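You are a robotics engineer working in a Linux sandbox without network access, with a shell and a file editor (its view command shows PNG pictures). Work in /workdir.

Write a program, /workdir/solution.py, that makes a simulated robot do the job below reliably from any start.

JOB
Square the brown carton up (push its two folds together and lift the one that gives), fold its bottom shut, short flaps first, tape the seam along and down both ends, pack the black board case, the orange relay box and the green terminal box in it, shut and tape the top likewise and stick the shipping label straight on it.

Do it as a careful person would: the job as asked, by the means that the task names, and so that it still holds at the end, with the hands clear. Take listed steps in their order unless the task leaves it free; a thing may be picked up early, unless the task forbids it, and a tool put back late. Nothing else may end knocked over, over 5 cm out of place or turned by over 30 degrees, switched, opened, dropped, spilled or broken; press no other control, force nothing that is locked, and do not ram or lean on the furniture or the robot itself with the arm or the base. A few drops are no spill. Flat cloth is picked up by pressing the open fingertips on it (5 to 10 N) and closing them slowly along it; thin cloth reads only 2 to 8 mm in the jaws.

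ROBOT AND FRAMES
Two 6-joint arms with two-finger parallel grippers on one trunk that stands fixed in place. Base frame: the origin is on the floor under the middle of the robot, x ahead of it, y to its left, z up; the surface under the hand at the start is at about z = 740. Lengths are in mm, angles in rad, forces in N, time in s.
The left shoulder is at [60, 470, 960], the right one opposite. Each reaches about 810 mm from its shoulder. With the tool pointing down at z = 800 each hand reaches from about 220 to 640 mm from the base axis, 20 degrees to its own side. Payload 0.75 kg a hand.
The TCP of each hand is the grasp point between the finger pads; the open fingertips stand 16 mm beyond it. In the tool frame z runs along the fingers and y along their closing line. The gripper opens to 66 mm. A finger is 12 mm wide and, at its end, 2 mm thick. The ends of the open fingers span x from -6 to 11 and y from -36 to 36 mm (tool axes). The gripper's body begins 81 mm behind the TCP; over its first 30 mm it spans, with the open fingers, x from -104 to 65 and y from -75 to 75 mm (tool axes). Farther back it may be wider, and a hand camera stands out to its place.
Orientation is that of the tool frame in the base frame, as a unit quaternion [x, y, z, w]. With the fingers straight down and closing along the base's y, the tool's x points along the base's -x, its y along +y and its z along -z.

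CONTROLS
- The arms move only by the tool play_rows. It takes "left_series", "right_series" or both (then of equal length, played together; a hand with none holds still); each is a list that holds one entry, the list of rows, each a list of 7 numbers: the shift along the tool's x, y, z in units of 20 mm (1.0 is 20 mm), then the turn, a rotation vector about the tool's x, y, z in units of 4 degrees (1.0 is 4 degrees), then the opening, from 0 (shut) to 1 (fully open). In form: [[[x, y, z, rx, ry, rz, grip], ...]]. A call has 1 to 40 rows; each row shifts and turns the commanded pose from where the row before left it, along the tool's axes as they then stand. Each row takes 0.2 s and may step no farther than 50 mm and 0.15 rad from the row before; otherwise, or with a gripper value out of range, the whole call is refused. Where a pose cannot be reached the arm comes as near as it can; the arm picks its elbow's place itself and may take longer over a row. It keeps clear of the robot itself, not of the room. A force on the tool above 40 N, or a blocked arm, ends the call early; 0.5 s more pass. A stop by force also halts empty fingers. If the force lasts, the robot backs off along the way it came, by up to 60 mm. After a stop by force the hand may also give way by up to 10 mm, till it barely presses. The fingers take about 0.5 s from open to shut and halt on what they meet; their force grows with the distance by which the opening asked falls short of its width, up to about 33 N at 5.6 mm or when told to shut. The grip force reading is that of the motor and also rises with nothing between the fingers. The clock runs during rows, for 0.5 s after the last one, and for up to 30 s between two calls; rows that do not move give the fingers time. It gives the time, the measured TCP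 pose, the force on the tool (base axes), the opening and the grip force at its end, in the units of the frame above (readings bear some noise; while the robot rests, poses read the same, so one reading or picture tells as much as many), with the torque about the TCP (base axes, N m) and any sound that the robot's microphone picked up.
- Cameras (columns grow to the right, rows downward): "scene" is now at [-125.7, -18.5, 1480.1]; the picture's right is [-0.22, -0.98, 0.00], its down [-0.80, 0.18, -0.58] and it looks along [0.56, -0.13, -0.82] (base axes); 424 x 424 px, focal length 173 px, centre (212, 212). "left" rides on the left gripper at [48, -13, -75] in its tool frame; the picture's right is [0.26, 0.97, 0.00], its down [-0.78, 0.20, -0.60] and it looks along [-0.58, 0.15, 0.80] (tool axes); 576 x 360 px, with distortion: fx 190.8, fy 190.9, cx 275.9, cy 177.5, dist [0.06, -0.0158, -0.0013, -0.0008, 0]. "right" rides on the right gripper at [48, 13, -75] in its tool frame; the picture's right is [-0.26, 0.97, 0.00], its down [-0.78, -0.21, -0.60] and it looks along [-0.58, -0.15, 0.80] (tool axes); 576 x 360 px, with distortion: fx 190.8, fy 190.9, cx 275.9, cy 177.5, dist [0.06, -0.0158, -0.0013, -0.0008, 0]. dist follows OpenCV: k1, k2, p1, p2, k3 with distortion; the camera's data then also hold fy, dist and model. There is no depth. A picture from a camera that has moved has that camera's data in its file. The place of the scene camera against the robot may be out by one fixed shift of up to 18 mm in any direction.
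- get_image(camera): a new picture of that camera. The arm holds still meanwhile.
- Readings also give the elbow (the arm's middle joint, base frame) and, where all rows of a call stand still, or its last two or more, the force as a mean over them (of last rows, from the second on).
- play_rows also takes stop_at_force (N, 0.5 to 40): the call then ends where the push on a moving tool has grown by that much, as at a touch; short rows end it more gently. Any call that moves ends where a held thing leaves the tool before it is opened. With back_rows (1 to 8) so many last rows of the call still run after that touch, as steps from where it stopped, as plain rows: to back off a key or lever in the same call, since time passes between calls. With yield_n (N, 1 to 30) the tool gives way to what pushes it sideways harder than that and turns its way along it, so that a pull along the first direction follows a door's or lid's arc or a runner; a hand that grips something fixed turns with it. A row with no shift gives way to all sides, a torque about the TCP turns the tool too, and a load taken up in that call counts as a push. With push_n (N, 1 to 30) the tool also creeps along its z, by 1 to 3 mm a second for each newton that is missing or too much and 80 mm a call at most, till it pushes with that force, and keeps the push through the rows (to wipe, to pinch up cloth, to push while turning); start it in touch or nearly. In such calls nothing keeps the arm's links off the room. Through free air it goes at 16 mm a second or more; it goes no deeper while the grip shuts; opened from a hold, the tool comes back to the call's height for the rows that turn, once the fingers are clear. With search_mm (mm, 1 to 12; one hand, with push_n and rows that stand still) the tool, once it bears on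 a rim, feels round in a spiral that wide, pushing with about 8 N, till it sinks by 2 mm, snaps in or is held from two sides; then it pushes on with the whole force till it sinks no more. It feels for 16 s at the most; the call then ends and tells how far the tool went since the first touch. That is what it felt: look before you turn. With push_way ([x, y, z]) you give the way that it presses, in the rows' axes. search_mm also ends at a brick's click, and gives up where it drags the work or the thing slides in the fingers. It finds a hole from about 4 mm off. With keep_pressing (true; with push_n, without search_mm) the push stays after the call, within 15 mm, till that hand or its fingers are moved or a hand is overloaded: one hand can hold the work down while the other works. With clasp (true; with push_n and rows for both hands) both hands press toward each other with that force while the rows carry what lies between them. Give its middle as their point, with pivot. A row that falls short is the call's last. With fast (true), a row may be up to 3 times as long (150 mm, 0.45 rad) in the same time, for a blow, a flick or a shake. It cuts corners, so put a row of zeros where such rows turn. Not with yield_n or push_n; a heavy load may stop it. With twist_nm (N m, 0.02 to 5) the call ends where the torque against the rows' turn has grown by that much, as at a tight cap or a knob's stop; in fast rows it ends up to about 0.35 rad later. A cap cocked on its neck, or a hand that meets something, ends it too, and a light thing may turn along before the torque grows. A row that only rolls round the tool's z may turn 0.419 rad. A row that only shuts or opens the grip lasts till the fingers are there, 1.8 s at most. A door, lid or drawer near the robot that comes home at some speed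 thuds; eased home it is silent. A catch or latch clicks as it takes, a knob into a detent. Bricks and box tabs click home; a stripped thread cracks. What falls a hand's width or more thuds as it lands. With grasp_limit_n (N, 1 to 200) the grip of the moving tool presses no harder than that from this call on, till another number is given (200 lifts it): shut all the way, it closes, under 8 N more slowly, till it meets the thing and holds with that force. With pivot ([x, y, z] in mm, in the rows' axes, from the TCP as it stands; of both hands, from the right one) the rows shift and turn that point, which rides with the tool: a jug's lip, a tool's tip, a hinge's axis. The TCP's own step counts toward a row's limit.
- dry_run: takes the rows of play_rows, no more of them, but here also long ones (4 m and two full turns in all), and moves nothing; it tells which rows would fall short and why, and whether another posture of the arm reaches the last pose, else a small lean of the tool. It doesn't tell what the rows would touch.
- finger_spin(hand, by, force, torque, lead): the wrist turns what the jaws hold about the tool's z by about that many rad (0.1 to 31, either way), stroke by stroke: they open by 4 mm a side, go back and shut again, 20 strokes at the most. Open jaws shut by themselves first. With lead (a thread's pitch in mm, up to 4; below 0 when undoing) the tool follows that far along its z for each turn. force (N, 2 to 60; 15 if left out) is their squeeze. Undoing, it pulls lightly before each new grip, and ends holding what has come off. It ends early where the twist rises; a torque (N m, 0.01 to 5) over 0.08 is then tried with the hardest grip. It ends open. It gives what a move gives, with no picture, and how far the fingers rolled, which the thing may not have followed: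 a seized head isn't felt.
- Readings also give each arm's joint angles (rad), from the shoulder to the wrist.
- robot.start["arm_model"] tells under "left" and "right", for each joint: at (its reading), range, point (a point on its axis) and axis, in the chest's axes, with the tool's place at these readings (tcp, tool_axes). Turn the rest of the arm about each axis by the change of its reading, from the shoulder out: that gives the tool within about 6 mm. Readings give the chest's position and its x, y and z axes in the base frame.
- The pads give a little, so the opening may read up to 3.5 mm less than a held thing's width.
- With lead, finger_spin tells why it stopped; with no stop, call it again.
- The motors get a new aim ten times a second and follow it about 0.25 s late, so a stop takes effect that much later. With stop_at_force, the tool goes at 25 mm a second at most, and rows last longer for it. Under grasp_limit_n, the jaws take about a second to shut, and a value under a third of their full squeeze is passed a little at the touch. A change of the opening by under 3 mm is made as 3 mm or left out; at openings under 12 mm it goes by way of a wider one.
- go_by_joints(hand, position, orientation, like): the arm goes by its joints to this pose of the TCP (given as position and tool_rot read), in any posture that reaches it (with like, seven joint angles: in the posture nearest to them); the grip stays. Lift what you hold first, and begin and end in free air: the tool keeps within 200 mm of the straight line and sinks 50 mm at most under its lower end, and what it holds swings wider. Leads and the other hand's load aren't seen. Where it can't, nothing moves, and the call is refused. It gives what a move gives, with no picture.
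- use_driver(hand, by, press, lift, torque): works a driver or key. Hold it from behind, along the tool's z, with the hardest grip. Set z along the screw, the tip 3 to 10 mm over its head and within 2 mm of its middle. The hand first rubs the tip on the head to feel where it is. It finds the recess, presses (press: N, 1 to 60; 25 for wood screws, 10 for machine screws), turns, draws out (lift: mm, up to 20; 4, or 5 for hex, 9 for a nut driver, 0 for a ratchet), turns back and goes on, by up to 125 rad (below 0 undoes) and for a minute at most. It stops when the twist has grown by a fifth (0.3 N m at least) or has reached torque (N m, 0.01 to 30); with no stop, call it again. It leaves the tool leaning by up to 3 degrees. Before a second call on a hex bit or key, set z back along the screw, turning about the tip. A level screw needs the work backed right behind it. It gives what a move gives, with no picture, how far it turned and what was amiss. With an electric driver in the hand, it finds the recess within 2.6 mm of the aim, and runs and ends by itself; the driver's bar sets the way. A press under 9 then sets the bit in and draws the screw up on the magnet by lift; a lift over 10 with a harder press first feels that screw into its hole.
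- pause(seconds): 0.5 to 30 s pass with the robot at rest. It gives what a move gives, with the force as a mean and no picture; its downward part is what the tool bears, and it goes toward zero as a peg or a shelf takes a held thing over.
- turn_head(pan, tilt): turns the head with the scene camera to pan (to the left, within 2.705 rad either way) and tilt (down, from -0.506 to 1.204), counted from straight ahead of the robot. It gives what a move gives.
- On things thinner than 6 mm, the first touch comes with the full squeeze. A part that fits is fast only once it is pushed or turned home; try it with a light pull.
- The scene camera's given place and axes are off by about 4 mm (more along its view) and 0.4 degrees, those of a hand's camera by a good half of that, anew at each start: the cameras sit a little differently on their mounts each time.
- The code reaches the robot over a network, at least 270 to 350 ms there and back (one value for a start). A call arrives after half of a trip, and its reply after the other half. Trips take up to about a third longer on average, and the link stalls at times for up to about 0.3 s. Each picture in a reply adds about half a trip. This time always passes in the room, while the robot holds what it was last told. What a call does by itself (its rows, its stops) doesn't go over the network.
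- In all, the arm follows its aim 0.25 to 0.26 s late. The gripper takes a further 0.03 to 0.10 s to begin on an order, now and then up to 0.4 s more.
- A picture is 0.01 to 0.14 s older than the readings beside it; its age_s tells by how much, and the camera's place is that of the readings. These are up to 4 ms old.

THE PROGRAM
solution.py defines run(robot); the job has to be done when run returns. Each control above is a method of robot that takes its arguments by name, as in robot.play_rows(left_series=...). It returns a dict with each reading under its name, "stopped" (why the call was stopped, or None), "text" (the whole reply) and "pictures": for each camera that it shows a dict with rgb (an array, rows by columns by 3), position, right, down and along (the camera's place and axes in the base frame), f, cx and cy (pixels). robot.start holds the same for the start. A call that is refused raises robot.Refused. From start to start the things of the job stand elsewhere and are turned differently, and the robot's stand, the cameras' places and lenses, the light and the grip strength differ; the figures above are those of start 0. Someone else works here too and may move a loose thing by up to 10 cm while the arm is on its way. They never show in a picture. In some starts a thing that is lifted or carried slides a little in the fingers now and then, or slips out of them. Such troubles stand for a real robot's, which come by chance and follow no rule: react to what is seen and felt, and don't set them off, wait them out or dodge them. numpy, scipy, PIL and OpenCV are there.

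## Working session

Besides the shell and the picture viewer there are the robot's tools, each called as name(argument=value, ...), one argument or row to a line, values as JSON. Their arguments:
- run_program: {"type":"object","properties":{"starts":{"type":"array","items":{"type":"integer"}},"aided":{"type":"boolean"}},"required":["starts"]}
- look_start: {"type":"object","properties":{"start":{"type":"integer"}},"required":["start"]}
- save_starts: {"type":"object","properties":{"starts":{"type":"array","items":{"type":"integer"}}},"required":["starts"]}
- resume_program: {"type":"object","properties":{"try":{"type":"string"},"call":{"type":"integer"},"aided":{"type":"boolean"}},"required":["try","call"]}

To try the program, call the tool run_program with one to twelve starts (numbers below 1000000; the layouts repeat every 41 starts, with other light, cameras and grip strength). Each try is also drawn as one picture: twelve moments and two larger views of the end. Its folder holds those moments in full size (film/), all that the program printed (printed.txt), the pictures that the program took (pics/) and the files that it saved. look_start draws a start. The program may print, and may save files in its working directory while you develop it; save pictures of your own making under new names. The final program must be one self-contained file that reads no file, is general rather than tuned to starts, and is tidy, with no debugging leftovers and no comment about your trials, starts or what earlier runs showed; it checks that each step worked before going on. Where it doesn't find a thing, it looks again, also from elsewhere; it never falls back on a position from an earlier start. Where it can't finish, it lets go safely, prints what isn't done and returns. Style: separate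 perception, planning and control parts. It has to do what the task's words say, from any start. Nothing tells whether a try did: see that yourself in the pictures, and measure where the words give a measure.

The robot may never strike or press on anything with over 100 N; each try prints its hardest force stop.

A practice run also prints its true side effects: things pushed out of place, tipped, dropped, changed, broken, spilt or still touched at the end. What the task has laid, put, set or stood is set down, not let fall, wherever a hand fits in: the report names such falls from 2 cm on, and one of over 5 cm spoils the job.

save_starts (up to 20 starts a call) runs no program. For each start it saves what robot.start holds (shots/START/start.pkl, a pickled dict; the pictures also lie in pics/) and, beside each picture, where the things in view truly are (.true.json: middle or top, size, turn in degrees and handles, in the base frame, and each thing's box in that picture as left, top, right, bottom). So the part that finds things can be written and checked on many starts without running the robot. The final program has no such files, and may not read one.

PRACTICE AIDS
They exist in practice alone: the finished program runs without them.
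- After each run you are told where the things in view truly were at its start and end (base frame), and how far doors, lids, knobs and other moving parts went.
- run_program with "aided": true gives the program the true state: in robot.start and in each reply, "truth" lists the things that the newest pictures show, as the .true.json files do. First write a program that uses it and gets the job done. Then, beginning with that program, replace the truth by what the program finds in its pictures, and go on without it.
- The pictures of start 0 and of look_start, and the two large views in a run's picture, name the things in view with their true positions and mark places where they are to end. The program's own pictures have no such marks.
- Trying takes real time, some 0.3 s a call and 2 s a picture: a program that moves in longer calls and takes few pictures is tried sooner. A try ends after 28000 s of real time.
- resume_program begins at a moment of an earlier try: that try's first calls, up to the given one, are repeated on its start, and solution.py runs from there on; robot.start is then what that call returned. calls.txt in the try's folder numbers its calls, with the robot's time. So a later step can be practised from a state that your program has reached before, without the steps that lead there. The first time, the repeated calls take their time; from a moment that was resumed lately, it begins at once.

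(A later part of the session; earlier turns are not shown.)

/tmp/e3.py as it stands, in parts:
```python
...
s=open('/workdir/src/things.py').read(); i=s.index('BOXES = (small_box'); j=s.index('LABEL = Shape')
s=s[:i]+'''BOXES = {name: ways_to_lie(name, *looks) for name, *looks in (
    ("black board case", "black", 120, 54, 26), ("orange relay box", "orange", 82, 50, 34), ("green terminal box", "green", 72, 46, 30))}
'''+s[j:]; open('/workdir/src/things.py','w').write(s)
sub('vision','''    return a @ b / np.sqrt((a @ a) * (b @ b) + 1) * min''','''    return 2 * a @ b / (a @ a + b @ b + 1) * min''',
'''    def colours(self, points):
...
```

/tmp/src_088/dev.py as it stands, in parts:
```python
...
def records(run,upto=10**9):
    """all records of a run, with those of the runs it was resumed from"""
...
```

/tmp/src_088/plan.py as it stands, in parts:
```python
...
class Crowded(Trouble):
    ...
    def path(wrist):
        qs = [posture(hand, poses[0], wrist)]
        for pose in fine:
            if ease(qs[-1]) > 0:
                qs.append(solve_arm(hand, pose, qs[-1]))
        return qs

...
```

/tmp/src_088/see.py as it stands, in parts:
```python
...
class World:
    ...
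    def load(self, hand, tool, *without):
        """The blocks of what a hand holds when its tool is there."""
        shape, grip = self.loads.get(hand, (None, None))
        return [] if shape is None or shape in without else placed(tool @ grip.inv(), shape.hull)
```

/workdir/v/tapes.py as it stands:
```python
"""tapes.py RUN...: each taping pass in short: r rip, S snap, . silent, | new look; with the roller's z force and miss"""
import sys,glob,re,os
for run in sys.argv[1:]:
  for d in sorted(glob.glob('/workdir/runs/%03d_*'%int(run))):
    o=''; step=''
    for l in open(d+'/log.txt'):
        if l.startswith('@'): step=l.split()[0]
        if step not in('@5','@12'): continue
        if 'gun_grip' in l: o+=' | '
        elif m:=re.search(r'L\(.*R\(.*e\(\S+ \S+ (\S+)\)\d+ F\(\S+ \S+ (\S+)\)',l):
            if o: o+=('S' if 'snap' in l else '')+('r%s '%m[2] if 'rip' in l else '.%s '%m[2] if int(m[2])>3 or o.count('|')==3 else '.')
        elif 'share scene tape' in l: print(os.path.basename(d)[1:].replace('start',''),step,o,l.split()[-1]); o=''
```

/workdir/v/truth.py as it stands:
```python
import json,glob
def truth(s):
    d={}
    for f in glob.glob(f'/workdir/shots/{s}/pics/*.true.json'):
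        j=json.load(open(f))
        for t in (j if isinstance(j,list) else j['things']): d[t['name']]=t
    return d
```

run_program(
  starts=[3,19,27,36,21,22,23,24,28,29,30,32],
  aided=true,
)

```text
start 3: the program ran to its end; ended at 2002 s after 825 calls; force stops 0; side effects: none; picture: runs/088_start3/film.png
truly, at the start (base frame, mm): brown carton middle [343.0, -222.0, 742.0], turned -80.0 degrees; black board case middle [340.0, 75.0, 753.0], turned -82.0 degrees; brown carton inside top [301.0, -229.0, 818.0], turned -80.0 degrees; orange relay box middle [442.0, 131.0, 757.0], turned -170.0 degrees; green terminal box middle [300.0, -47.0, 755.0], turned 121.0 degrees; shipping label middle [463.0, -10.0, 815.0], turned -75.0 degrees; brown carton back wall middle [370.0, -369.0, 751.0], turned to 178.0 degrees (shut 90.0, open 0.0); brown carton back top flap middle [455.0, -354.0, 751.0], turned to 0.0 degrees (shut 90.0, open 0.0); brown carton back bottom flap middle [285.0, -385.0, 751.0], turned to 0.0 degrees (shut 90.0, open 0.0); label feeder middle [488.0, -3.0, 777.0], turned -75.0 degrees; blue tape gun middle [476.0, -656.0, 769.0], turned 9.0 degrees; carton leaflet middle [683.0, -328.0, 873.0], turned -87.0 degrees; brown carton front top flap middle [428.0, -206.0, 742.0], turned to 0.0 degrees (shut 90.0, open 0.0); brown carton left wall middle [337.0, -187.0, 748.0], turned to 2.0 degrees (shut 90.0, open 0.0); brown carton left top flap middle [418.0, -172.0, 748.0], turned to 0.0 degrees (shut 90.0, open 0.0); brown carton front bottom flap middle [258.0, -237.0, 742.0], turned to 0.0 degrees (shut 90.0, open 0.0)
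truly, at the end (base frame, mm): brown carton middle [398.0, -141.0, 790.0], turned -62.0 degrees; shipping label middle [357.0, -166.0, 840.0], turned -153.0 degrees
truly, parts that move: brown carton back wall turns from 90 (shut) to 0 (open) degrees: 178 at the start, 45 to 178 on the way, 90.4 at the end; brown carton back top flap turns from 90 (shut) to 0 (open) degrees: 0 at the start, -68.3 to 90.3 on the way, 89.8 at the end; brown carton back bottom flap turns from 90 (shut) to 0 (open) degrees: 0 at the start, -1.6 to 90.3 on the way, 90 at the end; brown carton front top flap turns from 90 (shut) to 0 (open) degrees: 0 at the start, -5.6 to 90.3 on the way, 90.3 at the end; brown carton left wall turns from 90 (shut) to 0 (open) degrees: 2 at the start, 2 to 135.1 on the way, 89.6 at the end; brown carton left top flap turns from 90 (shut) to 0 (open) degrees: 0 at the start, 0 to 101.4 on the way, 90 at the end; brown carton front bottom flap turns from 90 (shut) to 0 (open) degrees: 0 at the start, -0.8 to 90.3 on the way, 90 at the end; brown carton left bottom flap turns from 90 (shut) to 0 (open) degrees: 0 at the start, 0 to 99.2 on the way, 89.7 at the end

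start 19: the program ran to its end; ended at 2416 s after 998 calls; force stops 0; side effects: none; picture: runs/088_start19/film.png
truly, at the start (base frame, mm): black board case middle [364.0, 158.0, 753.0], turned -99.0 degrees; brown carton inside top [472.0, -198.0, 818.0], turned -94.0 degrees; orange relay box middle [331.0, -16.0, 757.0], turned -43.0 degrees; green terminal box middle [493.0, -19.0, 755.0], turned 78.0 degrees; shipping label middle [533.0, 107.0, 815.0], turned -62.0 degrees; brown carton back bottom flap middle [418.0, -345.0, 751.0], turned to 0.0 degrees (shut 90.0, open 0.0); brown carton back wall middle [504.0, -351.0, 751.0], turned to 178.0 degrees (shut 90.0, open 0.0); brown carton front bottom flap middle [427.0, -195.0, 742.0], turned to 0.0 degrees (shut 90.0, open 0.0); brown carton left bottom flap middle [434.0, -161.0, 748.0], turned to 0.0 degrees (shut 90.0, open 0.0); brown carton back top flap middle [590.0, -356.0, 751.0], turned to 0.0 degrees (shut 90.0, open 0.0); brown carton left wall middle [516.0, -166.0, 748.0], turned to 2.0 degrees (shut 90.0, open 0.0); brown carton front top flap middle [600.0, -207.0, 742.0], turned to 0.0 degrees (shut 90.0, open 0.0); brown carton left top flap middle [598.0, -171.0, 748.0], turned to 0.0 degrees (shut 90.0, open 0.0); blue tape gun middle [476.0, -628.0, 769.0], turned 13.0 degrees; label feeder middle [556.0, 120.0, 777.0], turned -62.0 degrees; carton leaflet middle [760.0, -196.0, 873.0], turned -93.0 degrees
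truly, at the end (base frame, mm): brown carton middle [456.0, -135.0, 790.0], turned -61.0 degrees; shipping label middle [413.0, -161.0, 840.0], turned -152.0 degrees
truly, parts that move: brown carton back bottom flap turns from 90 (shut) to 0 (open) degrees: 0 at the start, -2.2 to 90.3 on the way, 90 at the end; brown carton back wall turns from 90 (shut) to 0 (open) degrees: 178 at the start, 45 to 178 on the way, 90.3 at the end; brown carton front bottom flap turns from 90 (shut) to 0 (open) degrees: 0 at the start, -1.1 to 90.3 on the way, 90 at the end; brown carton left bottom flap turns from 90 (shut) to 0 (open) degrees: 0 at the start, 0 to 101.4 on the way, 89.7 at the end; brown carton back top flap turns from 90 (shut) to 0 (open) degrees: 0 at the start, -66.6 to 90.3 on the way, 89.8 at the end; brown carton left wall turns from 90 (shut) to 0 (open) degrees: 2 at the start, 2 to 135 on the way, 89.7 at the end; brown carton front top flap turns from 90 (shut) to 0 (open) degrees: 0 at the start, -6.6 to 90.3 on the way, 90.3 at the end; brown carton left top flap turns from 90 (shut) to 0 (open) degrees: 0 at the start, 0 to 90 on the way, 90 at the end

start 27: the program ran to its end; ended at 4089 s after 1816 calls; force stops 0; side effects: none; picture: runs/088_start27/film.png
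truly, at the start (base frame, mm): black board case middle [583.0, 114.0, 753.0], turned 123.0 degrees; brown carton inside top [536.0, -256.0, 818.0], turned -94.0 degrees; orange relay box middle [406.0, -81.0, 757.0], turned -23.0 degrees; green terminal box middle [365.0, 28.0, 755.0], turned -50.0 degrees; shipping label middle [537.0, -31.0, 815.0], turned -97.0 degrees; brown carton back bottom flap middle [480.0, -402.0, 751.0], turned to 0.0 degrees (shut 90.0, open 0.0); brown carton back wall middle [566.0, -408.0, 751.0], turned to 178.0 degrees (shut 90.0, open 0.0); brown carton front bottom flap middle [492.0, -252.0, 742.0], turned to 0.0 degrees (shut 90.0, open 0.0); brown carton left bottom flap middle [498.0, -218.0, 748.0], turned to 0.0 degrees (shut 90.0, open 0.0); brown carton back top flap middle [652.0, -415.0, 751.0], turned to 0.0 degrees (shut 90.0, open 0.0); brown carton left wall middle [580.0, -224.0, 748.0], turned to 2.0 degrees (shut 90.0, open 0.0); blue tape gun middle [530.0, -625.0, 769.0], turned 13.0 degrees; brown carton front top flap middle [664.0, -265.0, 742.0], turned to 0.0 degrees (shut 90.0, open 0.0); brown carton left top flap middle [662.0, -230.0, 748.0], turned to 0.0 degrees (shut 90.0, open 0.0); label feeder middle [563.0, -34.0, 777.0], turned -97.0 degrees
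truly, at the end (base frame, mm): brown carton middle [456.0, -155.0, 790.0], turned -53.0 degrees; shipping label middle [420.0, -180.0, 840.0], turned -143.0 degrees
truly, parts that move: brown carton back bottom flap turns from 90 (shut) to 0 (open) degrees: 0 at the start, -3.2 to 90.3 on the way, 90 at the end; brown carton back wall turns from 90 (shut) to 0 (open) degrees: 178 at the start, 45 to 178 on the way, 90.6 at the end; brown carton front bottom flap turns from 90 (shut) to 0 (open) degrees: 0 at the start, -1.5 to 90.3 on the way, 90 at the end; brown carton left bottom flap turns from 90 (shut) to 0 (open) degrees: 0 at the start, 0 to 103.4 on the way, 89.7 at the end; brown carton back top flap turns from 90 (shut) to 0 (open) degrees: 0 at the start, -70.7 to 90.3 on the way, 89.8 at the end; brown carton left wall turns from 90 (shut) to 0 (open) degrees: 2 at the start, 2 to 135 on the way, 89.4 at the end; brown carton front top flap turns from 90 (shut) to 0 (open) degrees: 0 at the start, -6.7 to 90.3 on the way, 90.3 at the end; brown carton left top flap turns from 90 (shut) to 0 (open) degrees: 0 at the start, -0.7 to 90 on the way, 90 at the end

start 36: the program ran to its end; ended at 1863 s after 769 calls; force stops 0; side effects: none; picture: runs/088_start36/film.png
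truly, at the start (base frame, mm): black board case middle [405.0, 178.0, 753.0], turned -167.0 degrees; brown carton inside top [433.0, -185.0, 818.0], turned -90.0 degrees; orange relay box middle [328.0, -24.0, 757.0], turned 179.0 degrees; green terminal box middle [450.0, 63.0, 755.0], turned -177.0 degrees; shipping label middle [585.0, 60.0, 815.0], turned -90.0 degrees; brown carton front bottom flap middle [389.0, -185.0, 742.0], turned to 0.0 degrees (shut 90.0, open 0.0); brown carton left bottom flap middle [393.0, -150.0, 748.0], turned to 0.0 degrees (shut 90.0, open 0.0); brown carton back bottom flap middle [389.0, -335.0, 751.0], turned to 0.0 degrees (shut 90.0, open 0.0); brown carton left wall middle [475.0, -150.0, 748.0], turned to 2.0 degrees (shut 90.0, open 0.0); brown carton back wall middle [475.0, -335.0, 751.0], turned to 178.0 degrees (shut 90.0, open 0.0); brown carton left top flap middle [557.0, -150.0, 748.0], turned to 0.0 degrees (shut 90.0, open 0.0); brown carton front top flap middle [561.0, -185.0, 742.0], turned to 0.0 degrees (shut 90.0, open 0.0); brown carton back top flap middle [561.0, -335.0, 751.0], turned to 0.0 degrees (shut 90.0, open 0.0); label feeder middle [611.0, 60.0, 777.0], turned -90.0 degrees; blue tape gun middle [499.0, -583.0, 769.0], turned 5.0 degrees
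truly, at the end (base frame, mm): brown carton middle [450.0, -145.0, 790.0], turned -64.0 degrees; shipping label middle [410.0, -165.0, 840.0], turned -153.0 degrees
truly, parts that move: brown carton front bottom flap turns from 90 (shut) to 0 (open) degrees: 0 at the start, -1.2 to 90.3 on the way, 90 at the end; brown carton left bottom flap turns from 90 (shut) to 0 (open) degrees: 0 at the start, 0 to 98.1 on the way, 89.7 at the end; brown carton back bottom flap turns from 90 (shut) to 0 (open) degrees: 0 at the start, -2 to 90.3 on the way, 90 at the end; brown carton left wall turns from 90 (shut) to 0 (open) degrees: 2 at the start, 2 to 135.1 on the way, 89.6 at the end; brown carton back wall turns from 90 (shut) to 0 (open) degrees: 178 at the start, 45 to 178 on the way, 90.4 at the end; brown carton left top flap turns from 90 (shut) to 0 (open) degrees: 0 at the start, 0 to 101.3 on the way, 90 at the end; brown carton front top flap turns from 90 (shut) to 0 (open) degrees: 0 at the start, -6 to 90.3 on the way, 90.3 at the end; brown carton back top flap turns from 90 (shut) to 0 (open) degrees: 0 at the start, -67.4 to 90.3 on the way, 89.7 at the end

start 21: the program ran to its end; ended at 1740 s after 738 calls; force stops 0; side effects: none; picture: runs/088_start21/film.png
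truly, at the start (base frame, mm): brown carton middle [405.0, -104.0, 742.0], turned -79.0 degrees; black board case middle [330.0, 250.0, 753.0], turned 90.0 degrees; brown carton inside top [363.0, -112.0, 818.0], turned -79.0 degrees; orange relay box middle [438.0, 96.0, 757.0], turned -47.0 degrees; green terminal box middle [304.0, 118.0, 755.0], turned 139.0 degrees; shipping label middle [566.0, 227.0, 815.0], turned -73.0 degrees; brown carton left bottom flap middle [317.0, -85.0, 748.0], turned to 0.0 degrees (shut 90.0, open 0.0); brown carton left wall middle [398.0, -69.0, 748.0], turned to 2.0 degrees (shut 90.0, open 0.0); brown carton front bottom flap middle [320.0, -120.0, 742.0], turned to 0.0 degrees (shut 90.0, open 0.0); brown carton left top flap middle [479.0, -54.0, 748.0], turned to 0.0 degrees (shut 90.0, open 0.0); brown carton back bottom flap middle [349.0, -267.0, 751.0], turned to 0.0 degrees (shut 90.0, open 0.0); brown carton front top flap middle [489.0, -87.0, 742.0], turned to 0.0 degrees (shut 90.0, open 0.0); brown carton back wall middle [433.0, -251.0, 751.0], turned to 178.0 degrees (shut 90.0, open 0.0); brown carton back top flap middle [518.0, -235.0, 751.0], turned to 0.0 degrees (shut 90.0, open 0.0); label feeder middle [591.0, 235.0, 777.0], turned -73.0 degrees
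truly, at the end (base frame, mm): shipping label middle [410.0, -145.0, 840.0], turned -153.0 degrees
truly, parts that move: brown carton left bottom flap turns from 90 (shut) to 0 (open) degrees: 0 at the start, 0 to 99 on the way, 89.7 at the end; brown carton left wall turns from 90 (shut) to 0 (open) degrees: 2 at the start, 2 to 135 on the way, 89.6 at the end; brown carton front bottom flap turns from 90 (shut) to 0 (open) degrees: 0 at the start, -0.7 to 90.3 on the way, 90 at the end; brown carton left top flap turns from 90 (shut) to 0 (open) degrees: 0 at the start, 0 to 90.2 on the way, 90 at the end; brown carton back bottom flap turns from 90 (shut) to 0 (open) degrees: 0 at the start, -3.1 to 90.3 on the way, 90 at the end; brown carton front top flap turns from 90 (shut) to 0 (open) degrees: 0 at the start, -6.6 to 90.3 on the way, 90.3 at the end; brown carton back wall turns from 90 (shut) to 0 (open) degrees: 178 at the start, 45 to 178 on the way, 90.4 at the end; brown carton back top flap turns from 90 (shut) to 0 (open) degrees: 0 at the start, -64 to 90.3 on the way, 89.8 at the end

start 22: the program ran to its end; ended at 1785 s after 720 calls; force stops 0; side effects: none; picture: runs/088_start22/film.png
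truly, at the start (base frame, mm): brown carton middle [408.0, -129.0, 742.0], turned -69.0 degrees; black board case middle [433.0, 213.0, 753.0], turned 180.0 degrees; brown carton inside top [369.0, -144.0, 818.0], turned -69.0 degrees; orange relay box middle [342.0, 128.0, 757.0], turned -2.0 degrees; green terminal box middle [443.0, 97.0, 755.0], turned -149.0 degrees; shipping label middle [566.0, 63.0, 815.0], turned -99.0 degrees; brown carton left bottom flap middle [318.0, -126.0, 748.0], turned to 0.0 degrees (shut 90.0, open 0.0); brown carton front bottom flap middle [328.0, -160.0, 742.0], turned to 0.0 degrees (shut 90.0, open 0.0); brown carton left wall middle [395.0, -96.0, 748.0], turned to 2.0 degrees (shut 90.0, open 0.0); brown carton left top flap middle [472.0, -66.0, 748.0], turned to 0.0 degrees (shut 90.0, open 0.0); brown carton back bottom flap middle [382.0, -300.0, 751.0], turned to 0.0 degrees (shut 90.0, open 0.0); brown carton front top flap middle [488.0, -97.0, 742.0], turned to 0.0 degrees (shut 90.0, open 0.0); brown carton back wall middle [463.0, -269.0, 751.0], turned to 178.0 degrees (shut 90.0, open 0.0); brown carton back top flap middle [543.0, -237.0, 751.0], turned to 0.0 degrees (shut 90.0, open 0.0); label feeder middle [592.0, 59.0, 777.0], turned -99.0 degrees
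truly, at the end (base frame, mm): brown carton middle [453.0, -124.0, 790.0], turned -64.0 degrees; shipping label middle [416.0, -145.0, 840.0], turned -153.0 degrees
truly, parts that move: brown carton left bottom flap turns from 90 (shut) to 0 (open) degrees: 0 at the start, 0 to 97.5 on the way, 89.7 at the end; brown carton front bottom flap turns from 90 (shut) to 0 (open) degrees: 0 at the start, -0.9 to 90.3 on the way, 90 at the end; brown carton left wall turns from 90 (shut) to 0 (open) degrees: 2 at the start, 2 to 135 on the way, 89.6 at the end; brown carton left top flap turns from 90 (shut) to 0 (open) degrees: 0 at the start, 0 to 90 on the way, 90 at the end; brown carton back bottom flap turns from 90 (shut) to 0 (open) degrees: 0 at the start, -1.7 to 90.3 on the way, 90 at the end; brown carton front top flap turns from 90 (shut) to 0 (open) degrees: 0 at the start, -7.1 to 90.3 on the way, 90.3 at the end; brown carton back wall turns from 90 (shut) to 0 (open) degrees: 178 at the start, 45 to 178 on the way, 90.4 at the end; brown carton back top flap turns from 90 (shut) to 0 (open) degrees: 0 at the start, -63.7 to 90.3 on the way, 89.7 at the end

start 23: the program ran to its end; ended at 2001 s after 835 calls; force stops 2, the hardest at 40 N; side effects: none; picture: runs/088_start23/film.png
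truly, at the start (base frame, mm): brown carton middle [454.0, -136.0, 742.0], turned -94.0 degrees; black board case middle [417.0, 189.0, 753.0], turned 1.0 degrees; brown carton inside top [412.0, -133.0, 818.0], turned -94.0 degrees; orange relay box middle [295.0, -13.0, 757.0], turned -111.0 degrees; green terminal box middle [406.0, 58.0, 755.0], turned -137.0 degrees; shipping label middle [572.0, 124.0, 815.0], turned -100.0 degrees; label feeder middle [598.0, 120.0, 777.0], turned -100.0 degrees; brown carton front bottom flap middle [368.0, -131.0, 742.0], turned to 0.0 degrees (shut 90.0, open 0.0); brown carton back bottom flap middle [358.0, -280.0, 751.0], turned to 0.0 degrees (shut 90.0, open 0.0); brown carton left bottom flap middle [374.0, -96.0, 748.0], turned to 0.0 degrees (shut 90.0, open 0.0); brown carton back wall middle [445.0, -286.0, 751.0], turned to 178.0 degrees (shut 90.0, open 0.0); brown carton left wall middle [456.0, -101.0, 748.0], turned to 2.0 degrees (shut 90.0, open 0.0); brown carton front top flap middle [540.0, -142.0, 742.0], turned to 0.0 degrees (shut 90.0, open 0.0); brown carton left top flap middle [539.0, -106.0, 748.0], turned to 0.0 degrees (shut 90.0, open 0.0); brown carton back top flap middle [531.0, -291.0, 751.0], turned to 0.0 degrees (shut 90.0, open 0.0); carton leaflet middle [729.0, -249.0, 873.0], turned -90.0 degrees
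truly, at the end (base frame, mm): brown carton middle [458.0, -128.0, 790.0], turned -61.0 degrees; shipping label middle [418.0, -150.0, 840.0], turned -151.0 degrees
truly, parts that move: brown carton front bottom flap turns from 90 (shut) to 0 (open) degrees: 0 at the start, -2.3 to 90.3 on the way, 90 at the end; brown carton back bottom flap turns from 90 (shut) to 0 (open) degrees: 0 at the start, -2.3 to 90.3 on the way, 90 at the end; brown carton left bottom flap turns from 90 (shut) to 0 (open) degrees: 0 at the start, 0 to 99.6 on the way, 89.7 at the end; brown carton back wall turns from 90 (shut) to 0 (open) degrees: 178 at the start, 45 to 178 on the way, 90.3 at the end; brown carton left wall turns from 90 (shut) to 0 (open) degrees: 2 at the start, 2 to 135.1 on the way, 89.7 at the end; brown carton front top flap turns from 90 (shut) to 0 (open) degrees: 0 at the start, -7.2 to 90.3 on the way, 90.3 at the end; brown carton left top flap turns from 90 (shut) to 0 (open) degrees: 0 at the start, 0 to 90 on the way, 90 at the end; brown carton back top flap turns from 90 (shut) to 0 (open) degrees: 0 at the start, -66.4 to 90.3 on the way, 89.8 at the end

start 24: the program ran to its end; ended at 1763 s after 733 calls; force stops 0; side effects: none; picture: runs/088_start24/film.png
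truly, at the start (base frame, mm): brown carton middle [475.0, -85.0, 742.0], turned -90.0 degrees; black board case middle [432.0, 240.0, 753.0], turned 120.0 degrees; brown carton inside top [433.0, -85.0, 818.0], turned -90.0 degrees; orange relay box middle [438.0, 133.0, 757.0], turned -180.0 degrees; green terminal box middle [554.0, 275.0, 755.0], turned 44.0 degrees; shipping label middle [585.0, 160.0, 815.0], turned -90.0 degrees; brown carton front bottom flap middle [389.0, -85.0, 742.0], turned to 0.0 degrees (shut 90.0, open 0.0); brown carton left bottom flap middle [393.0, -50.0, 748.0], turned to 0.0 degrees (shut 90.0, open 0.0); brown carton back bottom flap middle [389.0, -235.0, 751.0], turned to 0.0 degrees (shut 90.0, open 0.0); brown carton left wall middle [475.0, -50.0, 748.0], turned to 2.0 degrees (shut 90.0, open 0.0); brown carton back wall middle [475.0, -235.0, 751.0], turned to 178.0 degrees (shut 90.0, open 0.0); brown carton front top flap middle [561.0, -85.0, 742.0], turned to 0.0 degrees (shut 90.0, open 0.0); brown carton left top flap middle [557.0, -50.0, 748.0], turned to 0.0 degrees (shut 90.0, open 0.0); brown carton back top flap middle [561.0, -235.0, 751.0], turned to 0.0 degrees (shut 90.0, open 0.0); label feeder middle [611.0, 160.0, 777.0], turned -90.0 degrees; blue tape gun middle [499.0, -483.0, 769.0], turned 5.0 degrees
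truly, at the end (base frame, mm): brown carton middle [470.0, -147.0, 790.0], turned -56.0 degrees; shipping label middle [434.0, -174.0, 840.0], turned -146.0 degrees
truly, parts that move: brown carton front bottom flap turns from 90 (shut) to 0 (open) degrees: 0 at the start, -1.1 to 90.3 on the way, 90 at the end; brown carton left bottom flap turns from 90 (shut) to 0 (open) degrees: 0 at the start, 0 to 100.3 on the way, 89.7 at the end; brown carton back bottom flap turns from 90 (shut) to 0 (open) degrees: 0 at the start, -2.4 to 90.3 on the way, 90 at the end; brown carton left wall turns from 90 (shut) to 0 (open) degrees: 2 at the start, 2 to 135 on the way, 89.7 at the end; brown carton back wall turns from 90 (shut) to 0 (open) degrees: 178 at the start, 45 to 178 on the way, 90.3 at the end; brown carton front top flap turns from 90 (shut) to 0 (open) degrees: 0 at the start, -6.1 to 90.3 on the way, 90.3 at the end; brown carton left top flap turns from 90 (shut) to 0 (open) degrees: 0 at the start, 0 to 100.1 on the way, 90 at the end; brown carton back top flap turns from 90 (shut) to 0 (open) degrees: 0 at the start, -62.2 to 90.3 on the way, 89.8 at the end

start 28: the program ran to its end; ended at 1854 s after 763 calls; force stops 0; side effects: none; picture: runs/088_start28/film.png
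truly, at the start (base frame, mm): brown carton middle [370.0, -58.0, 742.0], turned -68.0 degrees; black board case middle [514.0, 247.0, 753.0], turned -111.0 degrees; brown carton inside top [331.0, -74.0, 818.0], turned -68.0 degrees; orange relay box middle [325.0, 130.0, 757.0], turned -82.0 degrees; green terminal box middle [409.0, 156.0, 755.0], turned -76.0 degrees; shipping label middle [562.0, 81.0, 815.0], turned -97.0 degrees; brown carton left wall middle [357.0, -26.0, 748.0], turned to 2.0 degrees (shut 90.0, open 0.0); brown carton left bottom flap middle [280.0, -56.0, 748.0], turned to 0.0 degrees (shut 90.0, open 0.0); brown carton front bottom flap middle [290.0, -90.0, 742.0], turned to 0.0 degrees (shut 90.0, open 0.0); brown carton left top flap middle [434.0, 5.0, 748.0], turned to 0.0 degrees (shut 90.0, open 0.0); brown carton front top flap middle [450.0, -26.0, 742.0], turned to 0.0 degrees (shut 90.0, open 0.0); brown carton back wall middle [425.0, -198.0, 751.0], turned to 178.0 degrees (shut 90.0, open 0.0); brown carton back bottom flap middle [345.0, -229.0, 751.0], turned to 0.0 degrees (shut 90.0, open 0.0); brown carton back top flap middle [505.0, -166.0, 751.0], turned to 0.0 degrees (shut 90.0, open 0.0); label feeder middle [588.0, 78.0, 777.0], turned -97.0 degrees
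truly, at the end (base frame, mm): brown carton middle [450.0, -129.0, 790.0], turned -62.0 degrees; shipping label middle [409.0, -149.0, 840.0], turned -152.0 degrees
truly, parts that move: brown carton left wall turns from 90 (shut) to 0 (open) degrees: 2 at the start, 2 to 135.1 on the way, 89.6 at the end; brown carton left bottom flap turns from 90 (shut) to 0 (open) degrees: 0 at the start, 0 to 100.6 on the way, 89.7 at the end; brown carton front bottom flap turns from 90 (shut) to 0 (open) degrees: 0 at the start, -0.8 to 90.3 on the way, 90 at the end; brown carton left top flap turns from 90 (shut) to 0 (open) degrees: 0 at the start, 0 to 90 on the way, 90 at the end; brown carton front top flap turns from 90 (shut) to 0 (open) degrees: 0 at the start, -6.7 to 90.3 on the way, 90.3 at the end; brown carton back wall turns from 90 (shut) to 0 (open) degrees: 178 at the start, 45 to 178 on the way, 90.4 at the end; brown carton back bottom flap turns from 90 (shut) to 0 (open) degrees: 0 at the start, -1.8 to 90.3 on the way, 90 at the end; brown carton back top flap turns from 90 (shut) to 0 (open) degrees: 0 at the start, -64.3 to 90.3 on the way, 89.8 at the end

start 29: the program ran to its end; ended at 1791 s after 741 calls; force stops 0; side effects: none; picture: runs/088_start29/film.png
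truly, at the start (base frame, mm): black board case middle [356.0, 210.0, 753.0], turned 75.0 degrees; brown carton inside top [388.0, -152.0, 818.0], turned -97.0 degrees; orange relay box middle [315.0, 70.0, 757.0], turned -45.0 degrees; green terminal box middle [491.0, 122.0, 755.0], turned 112.0 degrees; shipping label middle [598.0, 81.0, 815.0], turned -90.0 degrees; brown carton left bottom flap middle [353.0, -112.0, 748.0], turned to 0.0 degrees (shut 90.0, open 0.0); brown carton front bottom flap middle [345.0, -146.0, 742.0], turned to 0.0 degrees (shut 90.0, open 0.0); brown carton back bottom flap middle [326.0, -295.0, 751.0], turned to 0.0 degrees (shut 90.0, open 0.0); brown carton left wall middle [435.0, -122.0, 748.0], turned to 2.0 degrees (shut 90.0, open 0.0); brown carton back wall middle [412.0, -306.0, 751.0], turned to 178.0 degrees (shut 90.0, open 0.0); brown carton left top flap middle [516.0, -132.0, 748.0], turned to 0.0 degrees (shut 90.0, open 0.0); brown carton front top flap middle [516.0, -167.0, 742.0], turned to 0.0 degrees (shut 90.0, open 0.0); brown carton back top flap middle [498.0, -316.0, 751.0], turned to 0.0 degrees (shut 90.0, open 0.0)
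truly, at the end (base frame, mm): brown carton middle [452.0, -122.0, 790.0], turned -65.0 degrees; shipping label middle [412.0, -143.0, 840.0], turned -155.0 degrees
truly, parts that move: brown carton left bottom flap turns from 90 (shut) to 0 (open) degrees: 0 at the start, 0 to 100.4 on the way, 89.7 at the end; brown carton front bottom flap turns from 90 (shut) to 0 (open) degrees: 0 at the start, -0.6 to 90.3 on the way, 90 at the end; brown carton back bottom flap turns from 90 (shut) to 0 (open) degrees: 0 at the start, -2.1 to 90.3 on the way, 90 at the end; brown carton left wall turns from 90 (shut) to 0 (open) degrees: 2 at the start, 2 to 135 on the way, 89.5 at the end; brown carton back wall turns from 90 (shut) to 0 (open) degrees: 178 at the start, 45 to 178 on the way, 90.5 at the end; brown carton left top flap turns from 90 (shut) to 0 (open) degrees: 0 at the start, 0 to 90 on the way, 90 at the end; brown carton front top flap turns from 90 (shut) to 0 (open) degrees: 0 at the start, -7.6 to 90.3 on the way, 90.3 at the end; brown carton back top flap turns from 90 (shut) to 0 (open) degrees: 0 at the start, -69.2 to 90.3 on the way, 89.8 at the end

start 30: the program ran to its end; ended at 1965 s after 840 calls; force stops 0; side effects: none; picture: runs/088_start30/film.png
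truly, at the start (base frame, mm): brown carton middle [517.0, -54.0, 742.0], turned -92.0 degrees; black board case middle [355.0, 266.0, 753.0], turned 53.0 degrees; brown carton inside top [475.0, -53.0, 818.0], turned -92.0 degrees; orange relay box middle [347.0, 108.0, 757.0], turned 55.0 degrees; green terminal box middle [494.0, 273.0, 755.0], turned -24.0 degrees; shipping label middle [526.0, 152.0, 815.0], turned -90.0 degrees; label feeder middle [552.0, 152.0, 777.0], turned -90.0 degrees; brown carton left bottom flap middle [436.0, -16.0, 748.0], turned to 0.0 degrees (shut 90.0, open 0.0); brown carton back bottom flap middle [425.0, -201.0, 751.0], turned to 0.0 degrees (shut 90.0, open 0.0); brown carton front bottom flap middle [431.0, -51.0, 742.0], turned to 0.0 degrees (shut 90.0, open 0.0); brown carton left wall middle [518.0, -19.0, 748.0], turned to 2.0 degrees (shut 90.0, open 0.0); brown carton back wall middle [511.0, -204.0, 751.0], turned to 178.0 degrees (shut 90.0, open 0.0); brown carton left top flap middle [601.0, -22.0, 748.0], turned to 0.0 degrees (shut 90.0, open 0.0); brown carton front top flap middle [603.0, -58.0, 742.0], turned to 0.0 degrees (shut 90.0, open 0.0); brown carton back top flap middle [597.0, -207.0, 751.0], turned to 0.0 degrees (shut 90.0, open 0.0)
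truly, at the end (base frame, mm): brown carton middle [449.0, -130.0, 790.0], turned -62.0 degrees; shipping label middle [406.0, -153.0, 840.0], turned -152.0 degrees
truly, parts that move: brown carton left bottom flap turns from 90 (shut) to 0 (open) degrees: 0 at the start, 0 to 100.5 on the way, 89.7 at the end; brown carton back bottom flap turns from 90 (shut) to 0 (open) degrees: 0 at the start, -2.3 to 90.3 on the way, 90 at the end; brown carton front bottom flap turns from 90 (shut) to 0 (open) degrees: 0 at the start, -0.8 to 90.3 on the way, 90 at the end; brown carton left wall turns from 90 (shut) to 0 (open) degrees: 2 at the start, 2 to 135 on the way, 89.4 at the end; brown carton back wall turns from 90 (shut) to 0 (open) degrees: 178 at the start, 45 to 178 on the way, 90.6 at the end; brown carton left top flap turns from 90 (shut) to 0 (open) degrees: 0 at the start, 0 to 90 on the way, 90 at the end; brown carton front top flap turns from 90 (shut) to 0 (open) degrees: 0 at the start, -6.5 to 90.3 on the way, 90.3 at the end; brown carton back top flap turns from 90 (shut) to 0 (open) degrees: 0 at the start, -66.8 to 90.3 on the way, 89.8 at the end

start 32: the program ran to its end; ended at 1769 s after 739 calls; force stops 0; side effects: none; picture: runs/088_start32/film.png
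truly, at the start (base frame, mm): brown carton middle [416.0, -85.0, 742.0], turned -62.0 degrees; black board case middle [392.0, 309.0, 753.0], turned 88.0 degrees; brown carton inside top [379.0, -105.0, 818.0], turned -62.0 degrees; orange relay box middle [530.0, 276.0, 757.0], turned -115.0 degrees; green terminal box middle [438.0, 163.0, 755.0], turned 24.0 degrees; shipping label middle [645.0, 205.0, 815.0], turned -105.0 degrees; brown carton left bottom flap middle [326.0, -93.0, 748.0], turned to 0.0 degrees (shut 90.0, open 0.0); brown carton front bottom flap middle [340.0, -126.0, 742.0], turned to 0.0 degrees (shut 90.0, open 0.0); brown carton left wall middle [399.0, -54.0, 748.0], turned to 2.0 degrees (shut 90.0, open 0.0); brown carton back bottom flap middle [410.0, -258.0, 751.0], turned to 0.0 degrees (shut 90.0, open 0.0); brown carton back wall middle [486.0, -218.0, 751.0], turned to 178.0 degrees (shut 90.0, open 0.0); brown carton left top flap middle [472.0, -15.0, 748.0], turned to 0.0 degrees (shut 90.0, open 0.0); brown carton front top flap middle [492.0, -45.0, 742.0], turned to 0.0 degrees (shut 90.0, open 0.0); brown carton back top flap middle [562.0, -177.0, 751.0], turned to 0.0 degrees (shut 90.0, open 0.0); blue tape gun middle [488.0, -402.0, 769.0], turned -13.0 degrees; label feeder middle [670.0, 198.0, 777.0], turned -105.0 degrees
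truly, at the end (base frame, mm): shipping label middle [422.0, -152.0, 840.0], turned -149.0 degrees
truly, parts that move: brown carton left bottom flap turns from 90 (shut) to 0 (open) degrees: 0 at the start, 0 to 97.5 on the way, 89.7 at the end; brown carton front bottom flap turns from 90 (shut) to 0 (open) degrees: 0 at the start, -1.3 to 90.3 on the way, 90 at the end; brown carton left wall turns from 90 (shut) to 0 (open) degrees: 2 at the start, 2 to 135.1 on the way, 89.4 at the end; brown carton back bottom flap turns from 90 (shut) to 0 (open) degrees: 0 at the start, -2 to 90.3 on the way, 90 at the end; brown carton back wall turns from 90 (shut) to 0 (open) degrees: 178 at the start, 45 to 178 on the way, 90.6 at the end; brown carton left top flap turns from 90 (shut) to 0 (open) degrees: 0 at the start, 0 to 90.6 on the way, 90 at the end; brown carton front top flap turns from 90 (shut) to 0 (open) degrees: 0 at the start, -6.5 to 90.3 on the way, 90.3 at the end; brown carton back top flap turns from 90 (shut) to 0 (open) degrees: 0 at the start, -67.6 to 90.3 on the way, 89.8 at the end
```

```bash
cd /workdir && ./tr 88 2>/dev/null | cut -c1-260; python3 v/tapes.py 88 | cut -c1-170; grep -o "^[0-9]* \||.*" /tmp/aud.txt | paste - - | sed -E 's/stick on\/label left=-[0-9]//' | awk 'NF>2' | cut -c1-200
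```

```text
3 OK 2000 s @10#492 the left fingers read 41 mm instead of 46 mm [pick_box < move_box < hand_o]; @11#587 the right arm cannot reach all the way [approach < fold_front_flap <]
19 OK 2415 s @5#451 the tape does not take [make_stroke < lay_strips < t]
21 OK 1739 s @9#428 stopped in row 5 (left hand): the held thing left th [pick_box < move_box < hand_o]
22 OK 1784 s 
23 OK 2000 s @6#331 stopped in row 5 (left hand): the force on the tool  [turn_over]; @6#359 stopped in row 4 (left hand): the force on the tool  [turn_over]; @9#508 stopped in row 5 (left hand): the held thing left th [pick_box < move_box < hand_o]
24 OK 1762 s 
27 OK 4088 s @5#308,441 the carton has slipped away [make_stroke < lay_strips < t]; @12#1321 the tape does not cover the seam and both ends [tape]; @12#1424,1581 it was out of reach [roll < make_stroke < lay_str]
28 OK 1853 s @10#488 the left fingers read 0 mm instead of 46 mm [pick_box < move_box < hand_o]
29 OK 1790 s 
30 OK 1964 s 
32 OK 1768 s @11#507 stopped in row 5 (right hand): the held thing left t [approach < shut]
36 OK 1861 s @8#377 the black board case is out of the left hand's reach [planner < <lambda> < aim < a]; @9#440 stopped in row 7 (left hand): the held thing left th [pick_box < move_box < hand_o]
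88_19 @5  | .r12 r4 r4 .. | .r-4 r3 ... | .-9 Sr11 r9 r2 r1 .4 .4 S.4 .5 .1 .-7  | .r14 r13 r10 .12 .12 .10 S.. | .r-7 r3 .S.. 0.67
88_19 @5  | .r12 r5 r4 .. | .r-2 r3 ... | .-12 Sr6 r5 r-1 r1 r2 .3 .4 .4 S.1 .-8  | ..16 .9 .10 .8 .9 S.. | ..15 .8 .5 .6 ..4 .. | .r12 r4 r4 .. | .r-3 r2 ... | .Sr8 r11 
88_19 @12  | .r12 r6 r1 .. | .r-1 r1 Sr3 .. | .-13 Sr10 .12 r-2 r2 r2 r8 r9 r6 .8 .-2 .1  | .r-8 r3 Sr2 S.. 1.0
88_21 @5  | .r10 r5 r3 .. | .r-1 r2 ... | .-13 Sr7 r8 r3 r5 r5 r4 r5 r6 .-1 .-5 .-2  | .r-9 r-3 .S.. 1.0
88_21 @12  | .r13 r8 r2 .. | .r2 r2 Sr4 .. | .-14 Sr5 r10 r1 r-1 r9 r7 r8 r3 .8 .-2 .1  | .r-8 r1 Sr1 Sr-8 . 1.0
88_22 @5  | .r12 r4 r2 .. | .r-4 r2 ... | .-10 Sr7 r10 r5 r1 r6 r6 r6 r6 r8 .-4 .-2  | .r-7 .r-8 S.. 1.0
88_22 @12  | .r11 r5 r1 .. | .r2 Sr2 r3 .. | .-14 Sr7 r13 r6 r3 r8 .9 r10 r10 r9 .-2 .0  | .r-9 r-0 Sr-10 S.. 1.0
88_23 @5  | .r10 r4 r5 .. | .r1 r1 ... | .-10 Sr6 r12 r6 r3 r4 r4 r4 r3 r5 .-5 .-3  | .r-6 .r-7 S.. 1.0
88_23 @12  | .r11 r5 r2 .. | .r-3 Sr2 r3 .. | .-10 Sr9 .13 r4 r2 r1 r4 r7 r8 r7 .-3 .0  | .r-7 .Sr-10 S.. 1.0
88_24 @5  | .r10 r2 r3 .. | .r-1 r2 ... | .-6 Sr7 .8 r5 r6 r5 .7 .6 .5 S.6 .-7  | .r10 r9 r6 r6 r5 r8 .. | .r-6 r2 .S.. 1.0
88_24 @12  | .r14 r8 r3 .. | .r-3 r2 Sr2 .. | .-14 Sr6 r12 r-1 r-1 r5 .6 r9 r9 r10 .-2 .0  | .r-8 r2 .S.. 1.0
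88_27 @5  | .r9 r6 r2 .. | .r-12 r2 ... | .-10 Sr6 r9 r2 r3 r1 r6 r7 r5 .5 .2 .5  | ....5 . | .r12 r7 r4 .. | .r-7 r1 ... | .Sr9 r10 r4 r4 r1 .5 .6 .6 S.. | .r11 r15 .6 .
88_27 @12  | .r11 r7 r2 .. | .r-1 r2 Sr3 .. | .-13 Sr11 .11 r-3 r3 r-1 .-3 .5 .6 .7 S.-15  | .r6 r7 .12 .4 .4 S... | .r-9 r4 r2 S.. 0.57
88_27 @12  | .r9 r8 r5 .. | .r-7 r2 Sr2 .. | .-13 Sr8 r6 r-1 r1 r-2 .-2 .1 .7 .7 S.-14  | .r11 r9 .7 .12 .11 S.8 .. | .r-10 r3 r1 Sr-8 . 0.57
88_27 @12  | .r11 r8 r1 .. | .r-6 r2 Sr3 .. | .-9 Sr12 r9 r-1 r-0 r5 .-0 .0 .8 S.2 .-13  | ..15 r10 ..S..7 .. | .r-10 r3 r3 S.. 0.57
88_27 @12  | .r13 r9 r3 .. | .r-6 r1 Sr2 .. | .-0 Sr8 .8 r0 r4 r-1 .-1 .8 Sr7 r8 .-2 .0  | .r-9 .. | .r12 r10 r3 .. | .r-7 r2 Sr4 .. | .Sr11 r6 r-2 r-0 r1 ..4 S.7 .9 . | 
88_28 @5  | .r11 r4 r2 .. | .r-2 r2 ... | .-11 Sr6 r9 r3 r4 r2 r4 r3 r2 .-2 .-5 .-3  | .r-7 .r-8 S.. 1.0
88_28 @12  | .r9 r6 r2 .. | .r-0 r3 Sr3 .. | .-12 Sr9 .10 r2 r2 r1 r5 r9 r8 r9 .-2 .1  | .r-8 .Sr2 Sr-7 . 1.0
88_29 @5  | .r10 r4 r2 .. | .r-2 r2 ... | .-11 Sr8 r10 r5 r4 r5 r5 r4 r4 .5 .-5 .-2  | .r-5 r-4 r-8 S.. 1.0
88_29 @12  | .r8 r6 r3 .. | .r1 r4 Sr3 .. | .-13 Sr9 r11 r3 r1 r8 r8 r8 r7 r6 .-3 .-0  | .r-11 r1 r-3 Sr-8 . 1.0
88_3 @5  | .r13 r4 r5 .. | .r3 r0 ... | .-12 Sr8 r12 r4 r7 r7 r7 r8 r6 r8 .-5 .-1  | .r-7 r-6 .S.. 1.0
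88_3 @12  | .r11 r6 r4 .. | .r-1 Sr3 r3 .. | .-14 Sr9 .13 r5 r2 r8 r9 r9 r4 .11 .-3 .-0  | .r-7 r-0 Sr-10 S.. 1.0
88_30 @5  | .r11 r4 r4 .. | .r-6 r2 ... | .-12 r6 .10 r3 r3 r6 r5 r7 r6 r5 .-3 .-1  | .r-8 .r-4 S.. 1.0
88_30 @12  | .r11 r6 r3 .. | .r-2 r4 Sr2 .. | .-12 Sr8 r11 r-1 r-1 r6 .8 .7 .6 .7 S.-10  | .r7 r6 .6 .7 .7 S.6 .. | .r-9 r-1 Sr1 S.. 0.57
88_30 @12  | .r12 r6 r-0 .. | .r-1 Sr2 r3 .. | .-14 Sr9 r8 r-0 r-1 r-2 r5 r6 r5 .2 .-3 .-0  | .r-9 r2 Sr1 S.. 1.0
88_32 @5  | .r10 r5 r5 .. | .r-0 r2 ... | .-11 Sr7 r9 r4 r5 r7 r5 r9 r5 r5 .-4 .-2  | .r-6 .r-9 S.. 1.0
88_32 @12  | .r8 r6 r1 .. | .r-1 r2 Sr2 .. | .-13 Sr8 r12 r2 r0 r0 r8 r7 r6 r8 .-3 .0  | .r-10 r1 Sr0 S.. 1.0
88_36 @5  | .r9 r4 r4 .. | .r-2 r2 ... | .-11 Sr8 r6 r2 r4 r4 r4 r4 r4 .-0 .-4 .-0  | .r-5 r-1 r-8 S.. 1.0
88_36 @12  | .r14 r8 r3 .. | .r-0 r3 Sr2 .. | .-14 Sr7 r9 r2 r7 r3 r7 r8 r8 .6 .-2 .-0  | .r-9 r3 Sr-4 S.. 1.0
4 	| square up/q3 left=1 
11 	| stand up/ease right=2 
19 	| square up/q3 left=1 
25 	|  stick on/q3 left=-1
```

```bash
cd /workdir && cat > v/legs.py <<'E'
"""legs.py RUN...: true roller pose in the carton's frame for each pressing leg -> /tmp/legs_RUN.pkl"""
import sys; sys.path.insert(0,'/workdir/v')
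from lib import *
import os
from scipy.optimize import least_squares
for run in sys.argv[1:]:
  out=[]
  for d in sorted(glob.glob('/workdir/runs/%03d_*'%int(run))):
    name=os.path.basename(d); T={}; step=0
    for r in records(name):
        if r[0]=='step': step=r[2]
        if r[0]=='call':
            seen={t['name']:t for t in r[4].get('truth') or []}; T.update(seen)
            if step in(5,12) and r[2]=='play_rows' and 'blue tape gun' in seen:
                out.append(dict(run=name,n=r[1],step=step,T=dict(T),seen=set(seen),r={k:v for k,v in r[4].items() if k not in('truth','pictures')},both=len(r[3])>1,kw=r[3]))
  pickle.dump(out,open('/tmp/legs_%s.pkl'%run,'wb'))
E
(timeout 500 python3 v/legs.py 88 & timeout 500 python3 v/legs.py 79; wait) 2>&1 | tail -3; python3 - <<'E'
import pickle
L=pickle.load(open('/tmp/legs_88.pkl','rb'))
for l in L[:40]:
    g=l['T']['blue tape gun']
    if g['tilt']==0: print(g); break
l=[l for l in L if l['run'].endswith('start19') and 'rip' in l['r'].get('heard','')][6]
for k,t in l['T'].items():
    if 'carton' in k or 'gun' in k: print(k in l['seen'],t)
print(l['r']['text'])
E
```

```text
{'name': 'blue tape gun', 'centre': [476.0, -628.0, 769.0], 'size': [307.0, 125.0, 58.0], 'yaw': 13.0, 'tilt': 0, 'foot_top_z': [740.0, 798.0], 'handles': [[389.0, -666.0, 769.0]]}
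True {'name': 'brown carton inside', 'top': [381.0, -173.0, 906.0], 'size': [208.0, 138.0], 'yaw': -64.0}
True {'name': 'brown carton back bottom flap', 'centre': [418.0, -162.0, 912.0], 'handles': [[407.0, -207.0, 912.0]], 'moves': 'turns', 'axis': [0.43, -0.9, 0.0], 'pivot': [453.0, -145.0, 912.0], 'now': 90.3, 'shut_open': [90.0, 0.0]}
True {'name': 'brown carton back wall', 'centre': [453.0, -145.0, 864.0], 'moves': 'turns', 'axis': [0.0, 0.0, 1.0], 'pivot': [499.0, -245.0, 864.0], 'now': 92.4, 'shut_open': [90.0, 0.0]}
True {'name': 'brown carton front bottom flap', 'centre': [346.0, -190.0, 912.0], 'handles': [[358.0, -145.0, 912.0]], 'moves': 'turns', 'axis': [-0.43, 0.9, 0.0], 'pivot': [312.0, -206.0, 912.0], 'now': 90.3, 'shut_open': [90.0, 0.0]}
True {'name': 'brown carton left bottom flap', 'centre': [349.0, -110.0, 908.0], 'handles': [[383.0, -128.0, 908.0]], 'moves': 'turns', 'axis': [0.92, 0.4, 0.0], 'pivot': [334.0, -75.0, 908.0], 'now': 90.0, 'shut_open': [90.0, 0.0]}
False {'name': 'brown carton back top flap', 'centre': [454.0, -144.0, 778.0], 'handles': [[452.0, -145.0, 748.0]], 'moves': 'turns', 'axis': [-0.43, 0.9, 0.0], 'pivot': [456.0, -143.0, 816.0], 'now': 3.1, 'shut_open': [90.0, 0.0]}
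True {'name': 'brown carton left wall', 'centre': [334.0, -75.0, 864.0], 'moves': 'turns', 'axis': [0.0, 0.0, 1.0], 'pivot': [403.0, -47.0, 864.0], 'now': 87.6, 'shut_open': [90.0, 0.0]}
True {'name': 'brown carton front top flap', 'centre': [312.0, -206.0, 778.0], 'handles': [[312.0, -206.0, 748.0]], 'moves': 'turns', 'axis': [0.43, -0.9, 0.0], 'pivot': [312.0, -206.0, 816.0], 'now': 0.3, 'shut_open': [90.0, 0.0]}
True {'name': 'brown carton left top flap', 'centre': [334.0, -75.0, 781.0], 'handles': [[334.0, -75.0, 752.0]], 'moves': 'turns', 'axis': [-0.92, -0.4, 0.0], 'pivot': [334.0, -75.0, 820.0], 'now': 0.0, 'shut_open': [90.0, 0.0]}
True {'name': 'blue tape gun', 'centre': [472.0, -345.0, 1033.0], 'size': [307.0, 125.0, 58.0], 'yaw': 121.0, 'tilt': 91, 'foot_top_z': [867.0, 1199.0], 'handles': [[483.0, -366.0, 1125.0]]}
True {'name': 'carton leaflet', 'centre': [760.0, -196.0, 873.0], 'size': [420.0, 193.0, 265.0], 'yaw': -93.0, 'tilt': 0, 'foot_top_z': [740.0, 1005.0]}
True {'name': 'brown carton', 'centre': [312.0, -206.0, 864.0], 'size': [220.0, 96.0, 4.0], 'yaw': -64.0, 'tilt': 90, 'foot_top_z': [816.0, 912.0]}
False {'name': 'brown carton right bottom flap', 'centre': [416.0, -239.0, 908.0], 'handles': [[382.0, -221.0, 908.0]], 'moves': 'turns', 'axis': [-0.92, -0.39, 0.0], 'pivot': [431.0, -274.0, 908.0], 'now': 90.0, 'shut_open': [90.0, 0.0]}
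False {'name': 'brown carton right wall', 'centre': [433.0, -275.0, 864.0], 'moves': 'turns', 'axis': [0.0, 0.0, 1.0], 'pivot': [363.0, -304.0, 864.0], 'now': 87.6, 'shut_open': [90.0, 0.0]}
False {'name': 'brown carton right top flap', 'centre': [427.0, -275.0, 782.0], 'handles': [[427.0, -275.0, 752.0]], 'moves': 'turns', 'axis': [0.93, 0.38, 0.0], 'pivot': [427.0, -275.0, 820.0], 'now': 0.1, 'shut_open': [90.0, 0.0]}
time_s: 680.0
left_position: [369.9, -116.6, 928.7]
left_tool_rot: [0.466, 0.801, -0.24, 0.29]
left_wrist_force: [-4.7, 6.9, 22.6]
left_ft_torque: [-0.34, -0.17, 0.01]
left_finger_gap: 65.8
left_finger_force: 0.0
left_joint angles: [1.051, 0.691, 0.0, 1.155, 0.227, 0.543, -0.152]
left_elbow: [178.1, 263.9, 1153.2]
right_position: [470.4, -321.0, 1092.6]
right_tool_rot: [-0.066, 0.701, 0.311, 0.638]
right_wrist_force: [5.6, -5.0, 9.3]
right_ft_torque: [-0.35, 0.27, 0.15]
right_finger_gap: 20.8
right_finger_force: 27.1
right_joint angles: [0.185, -0.195, 0.0, 2.388, -0.572, -0.712, 0.817]
right_elbow: [60.1, -469.9, 1266.0]
left joints allow a turn about the tool's z of: [2.793, -3.142]
right joints allow a turn about the tool's z of: [2.094, -3.84]
chest position: [-0.3, 0.2, 959.9]
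chest axes: [[1.0, 0.0, 0.0003], [0.0, 1.0, -0.0001], [-0.0003, 0.0001, 1.0]]
head pan, tilt: [-0.075, 0.913]
heard: rip
```

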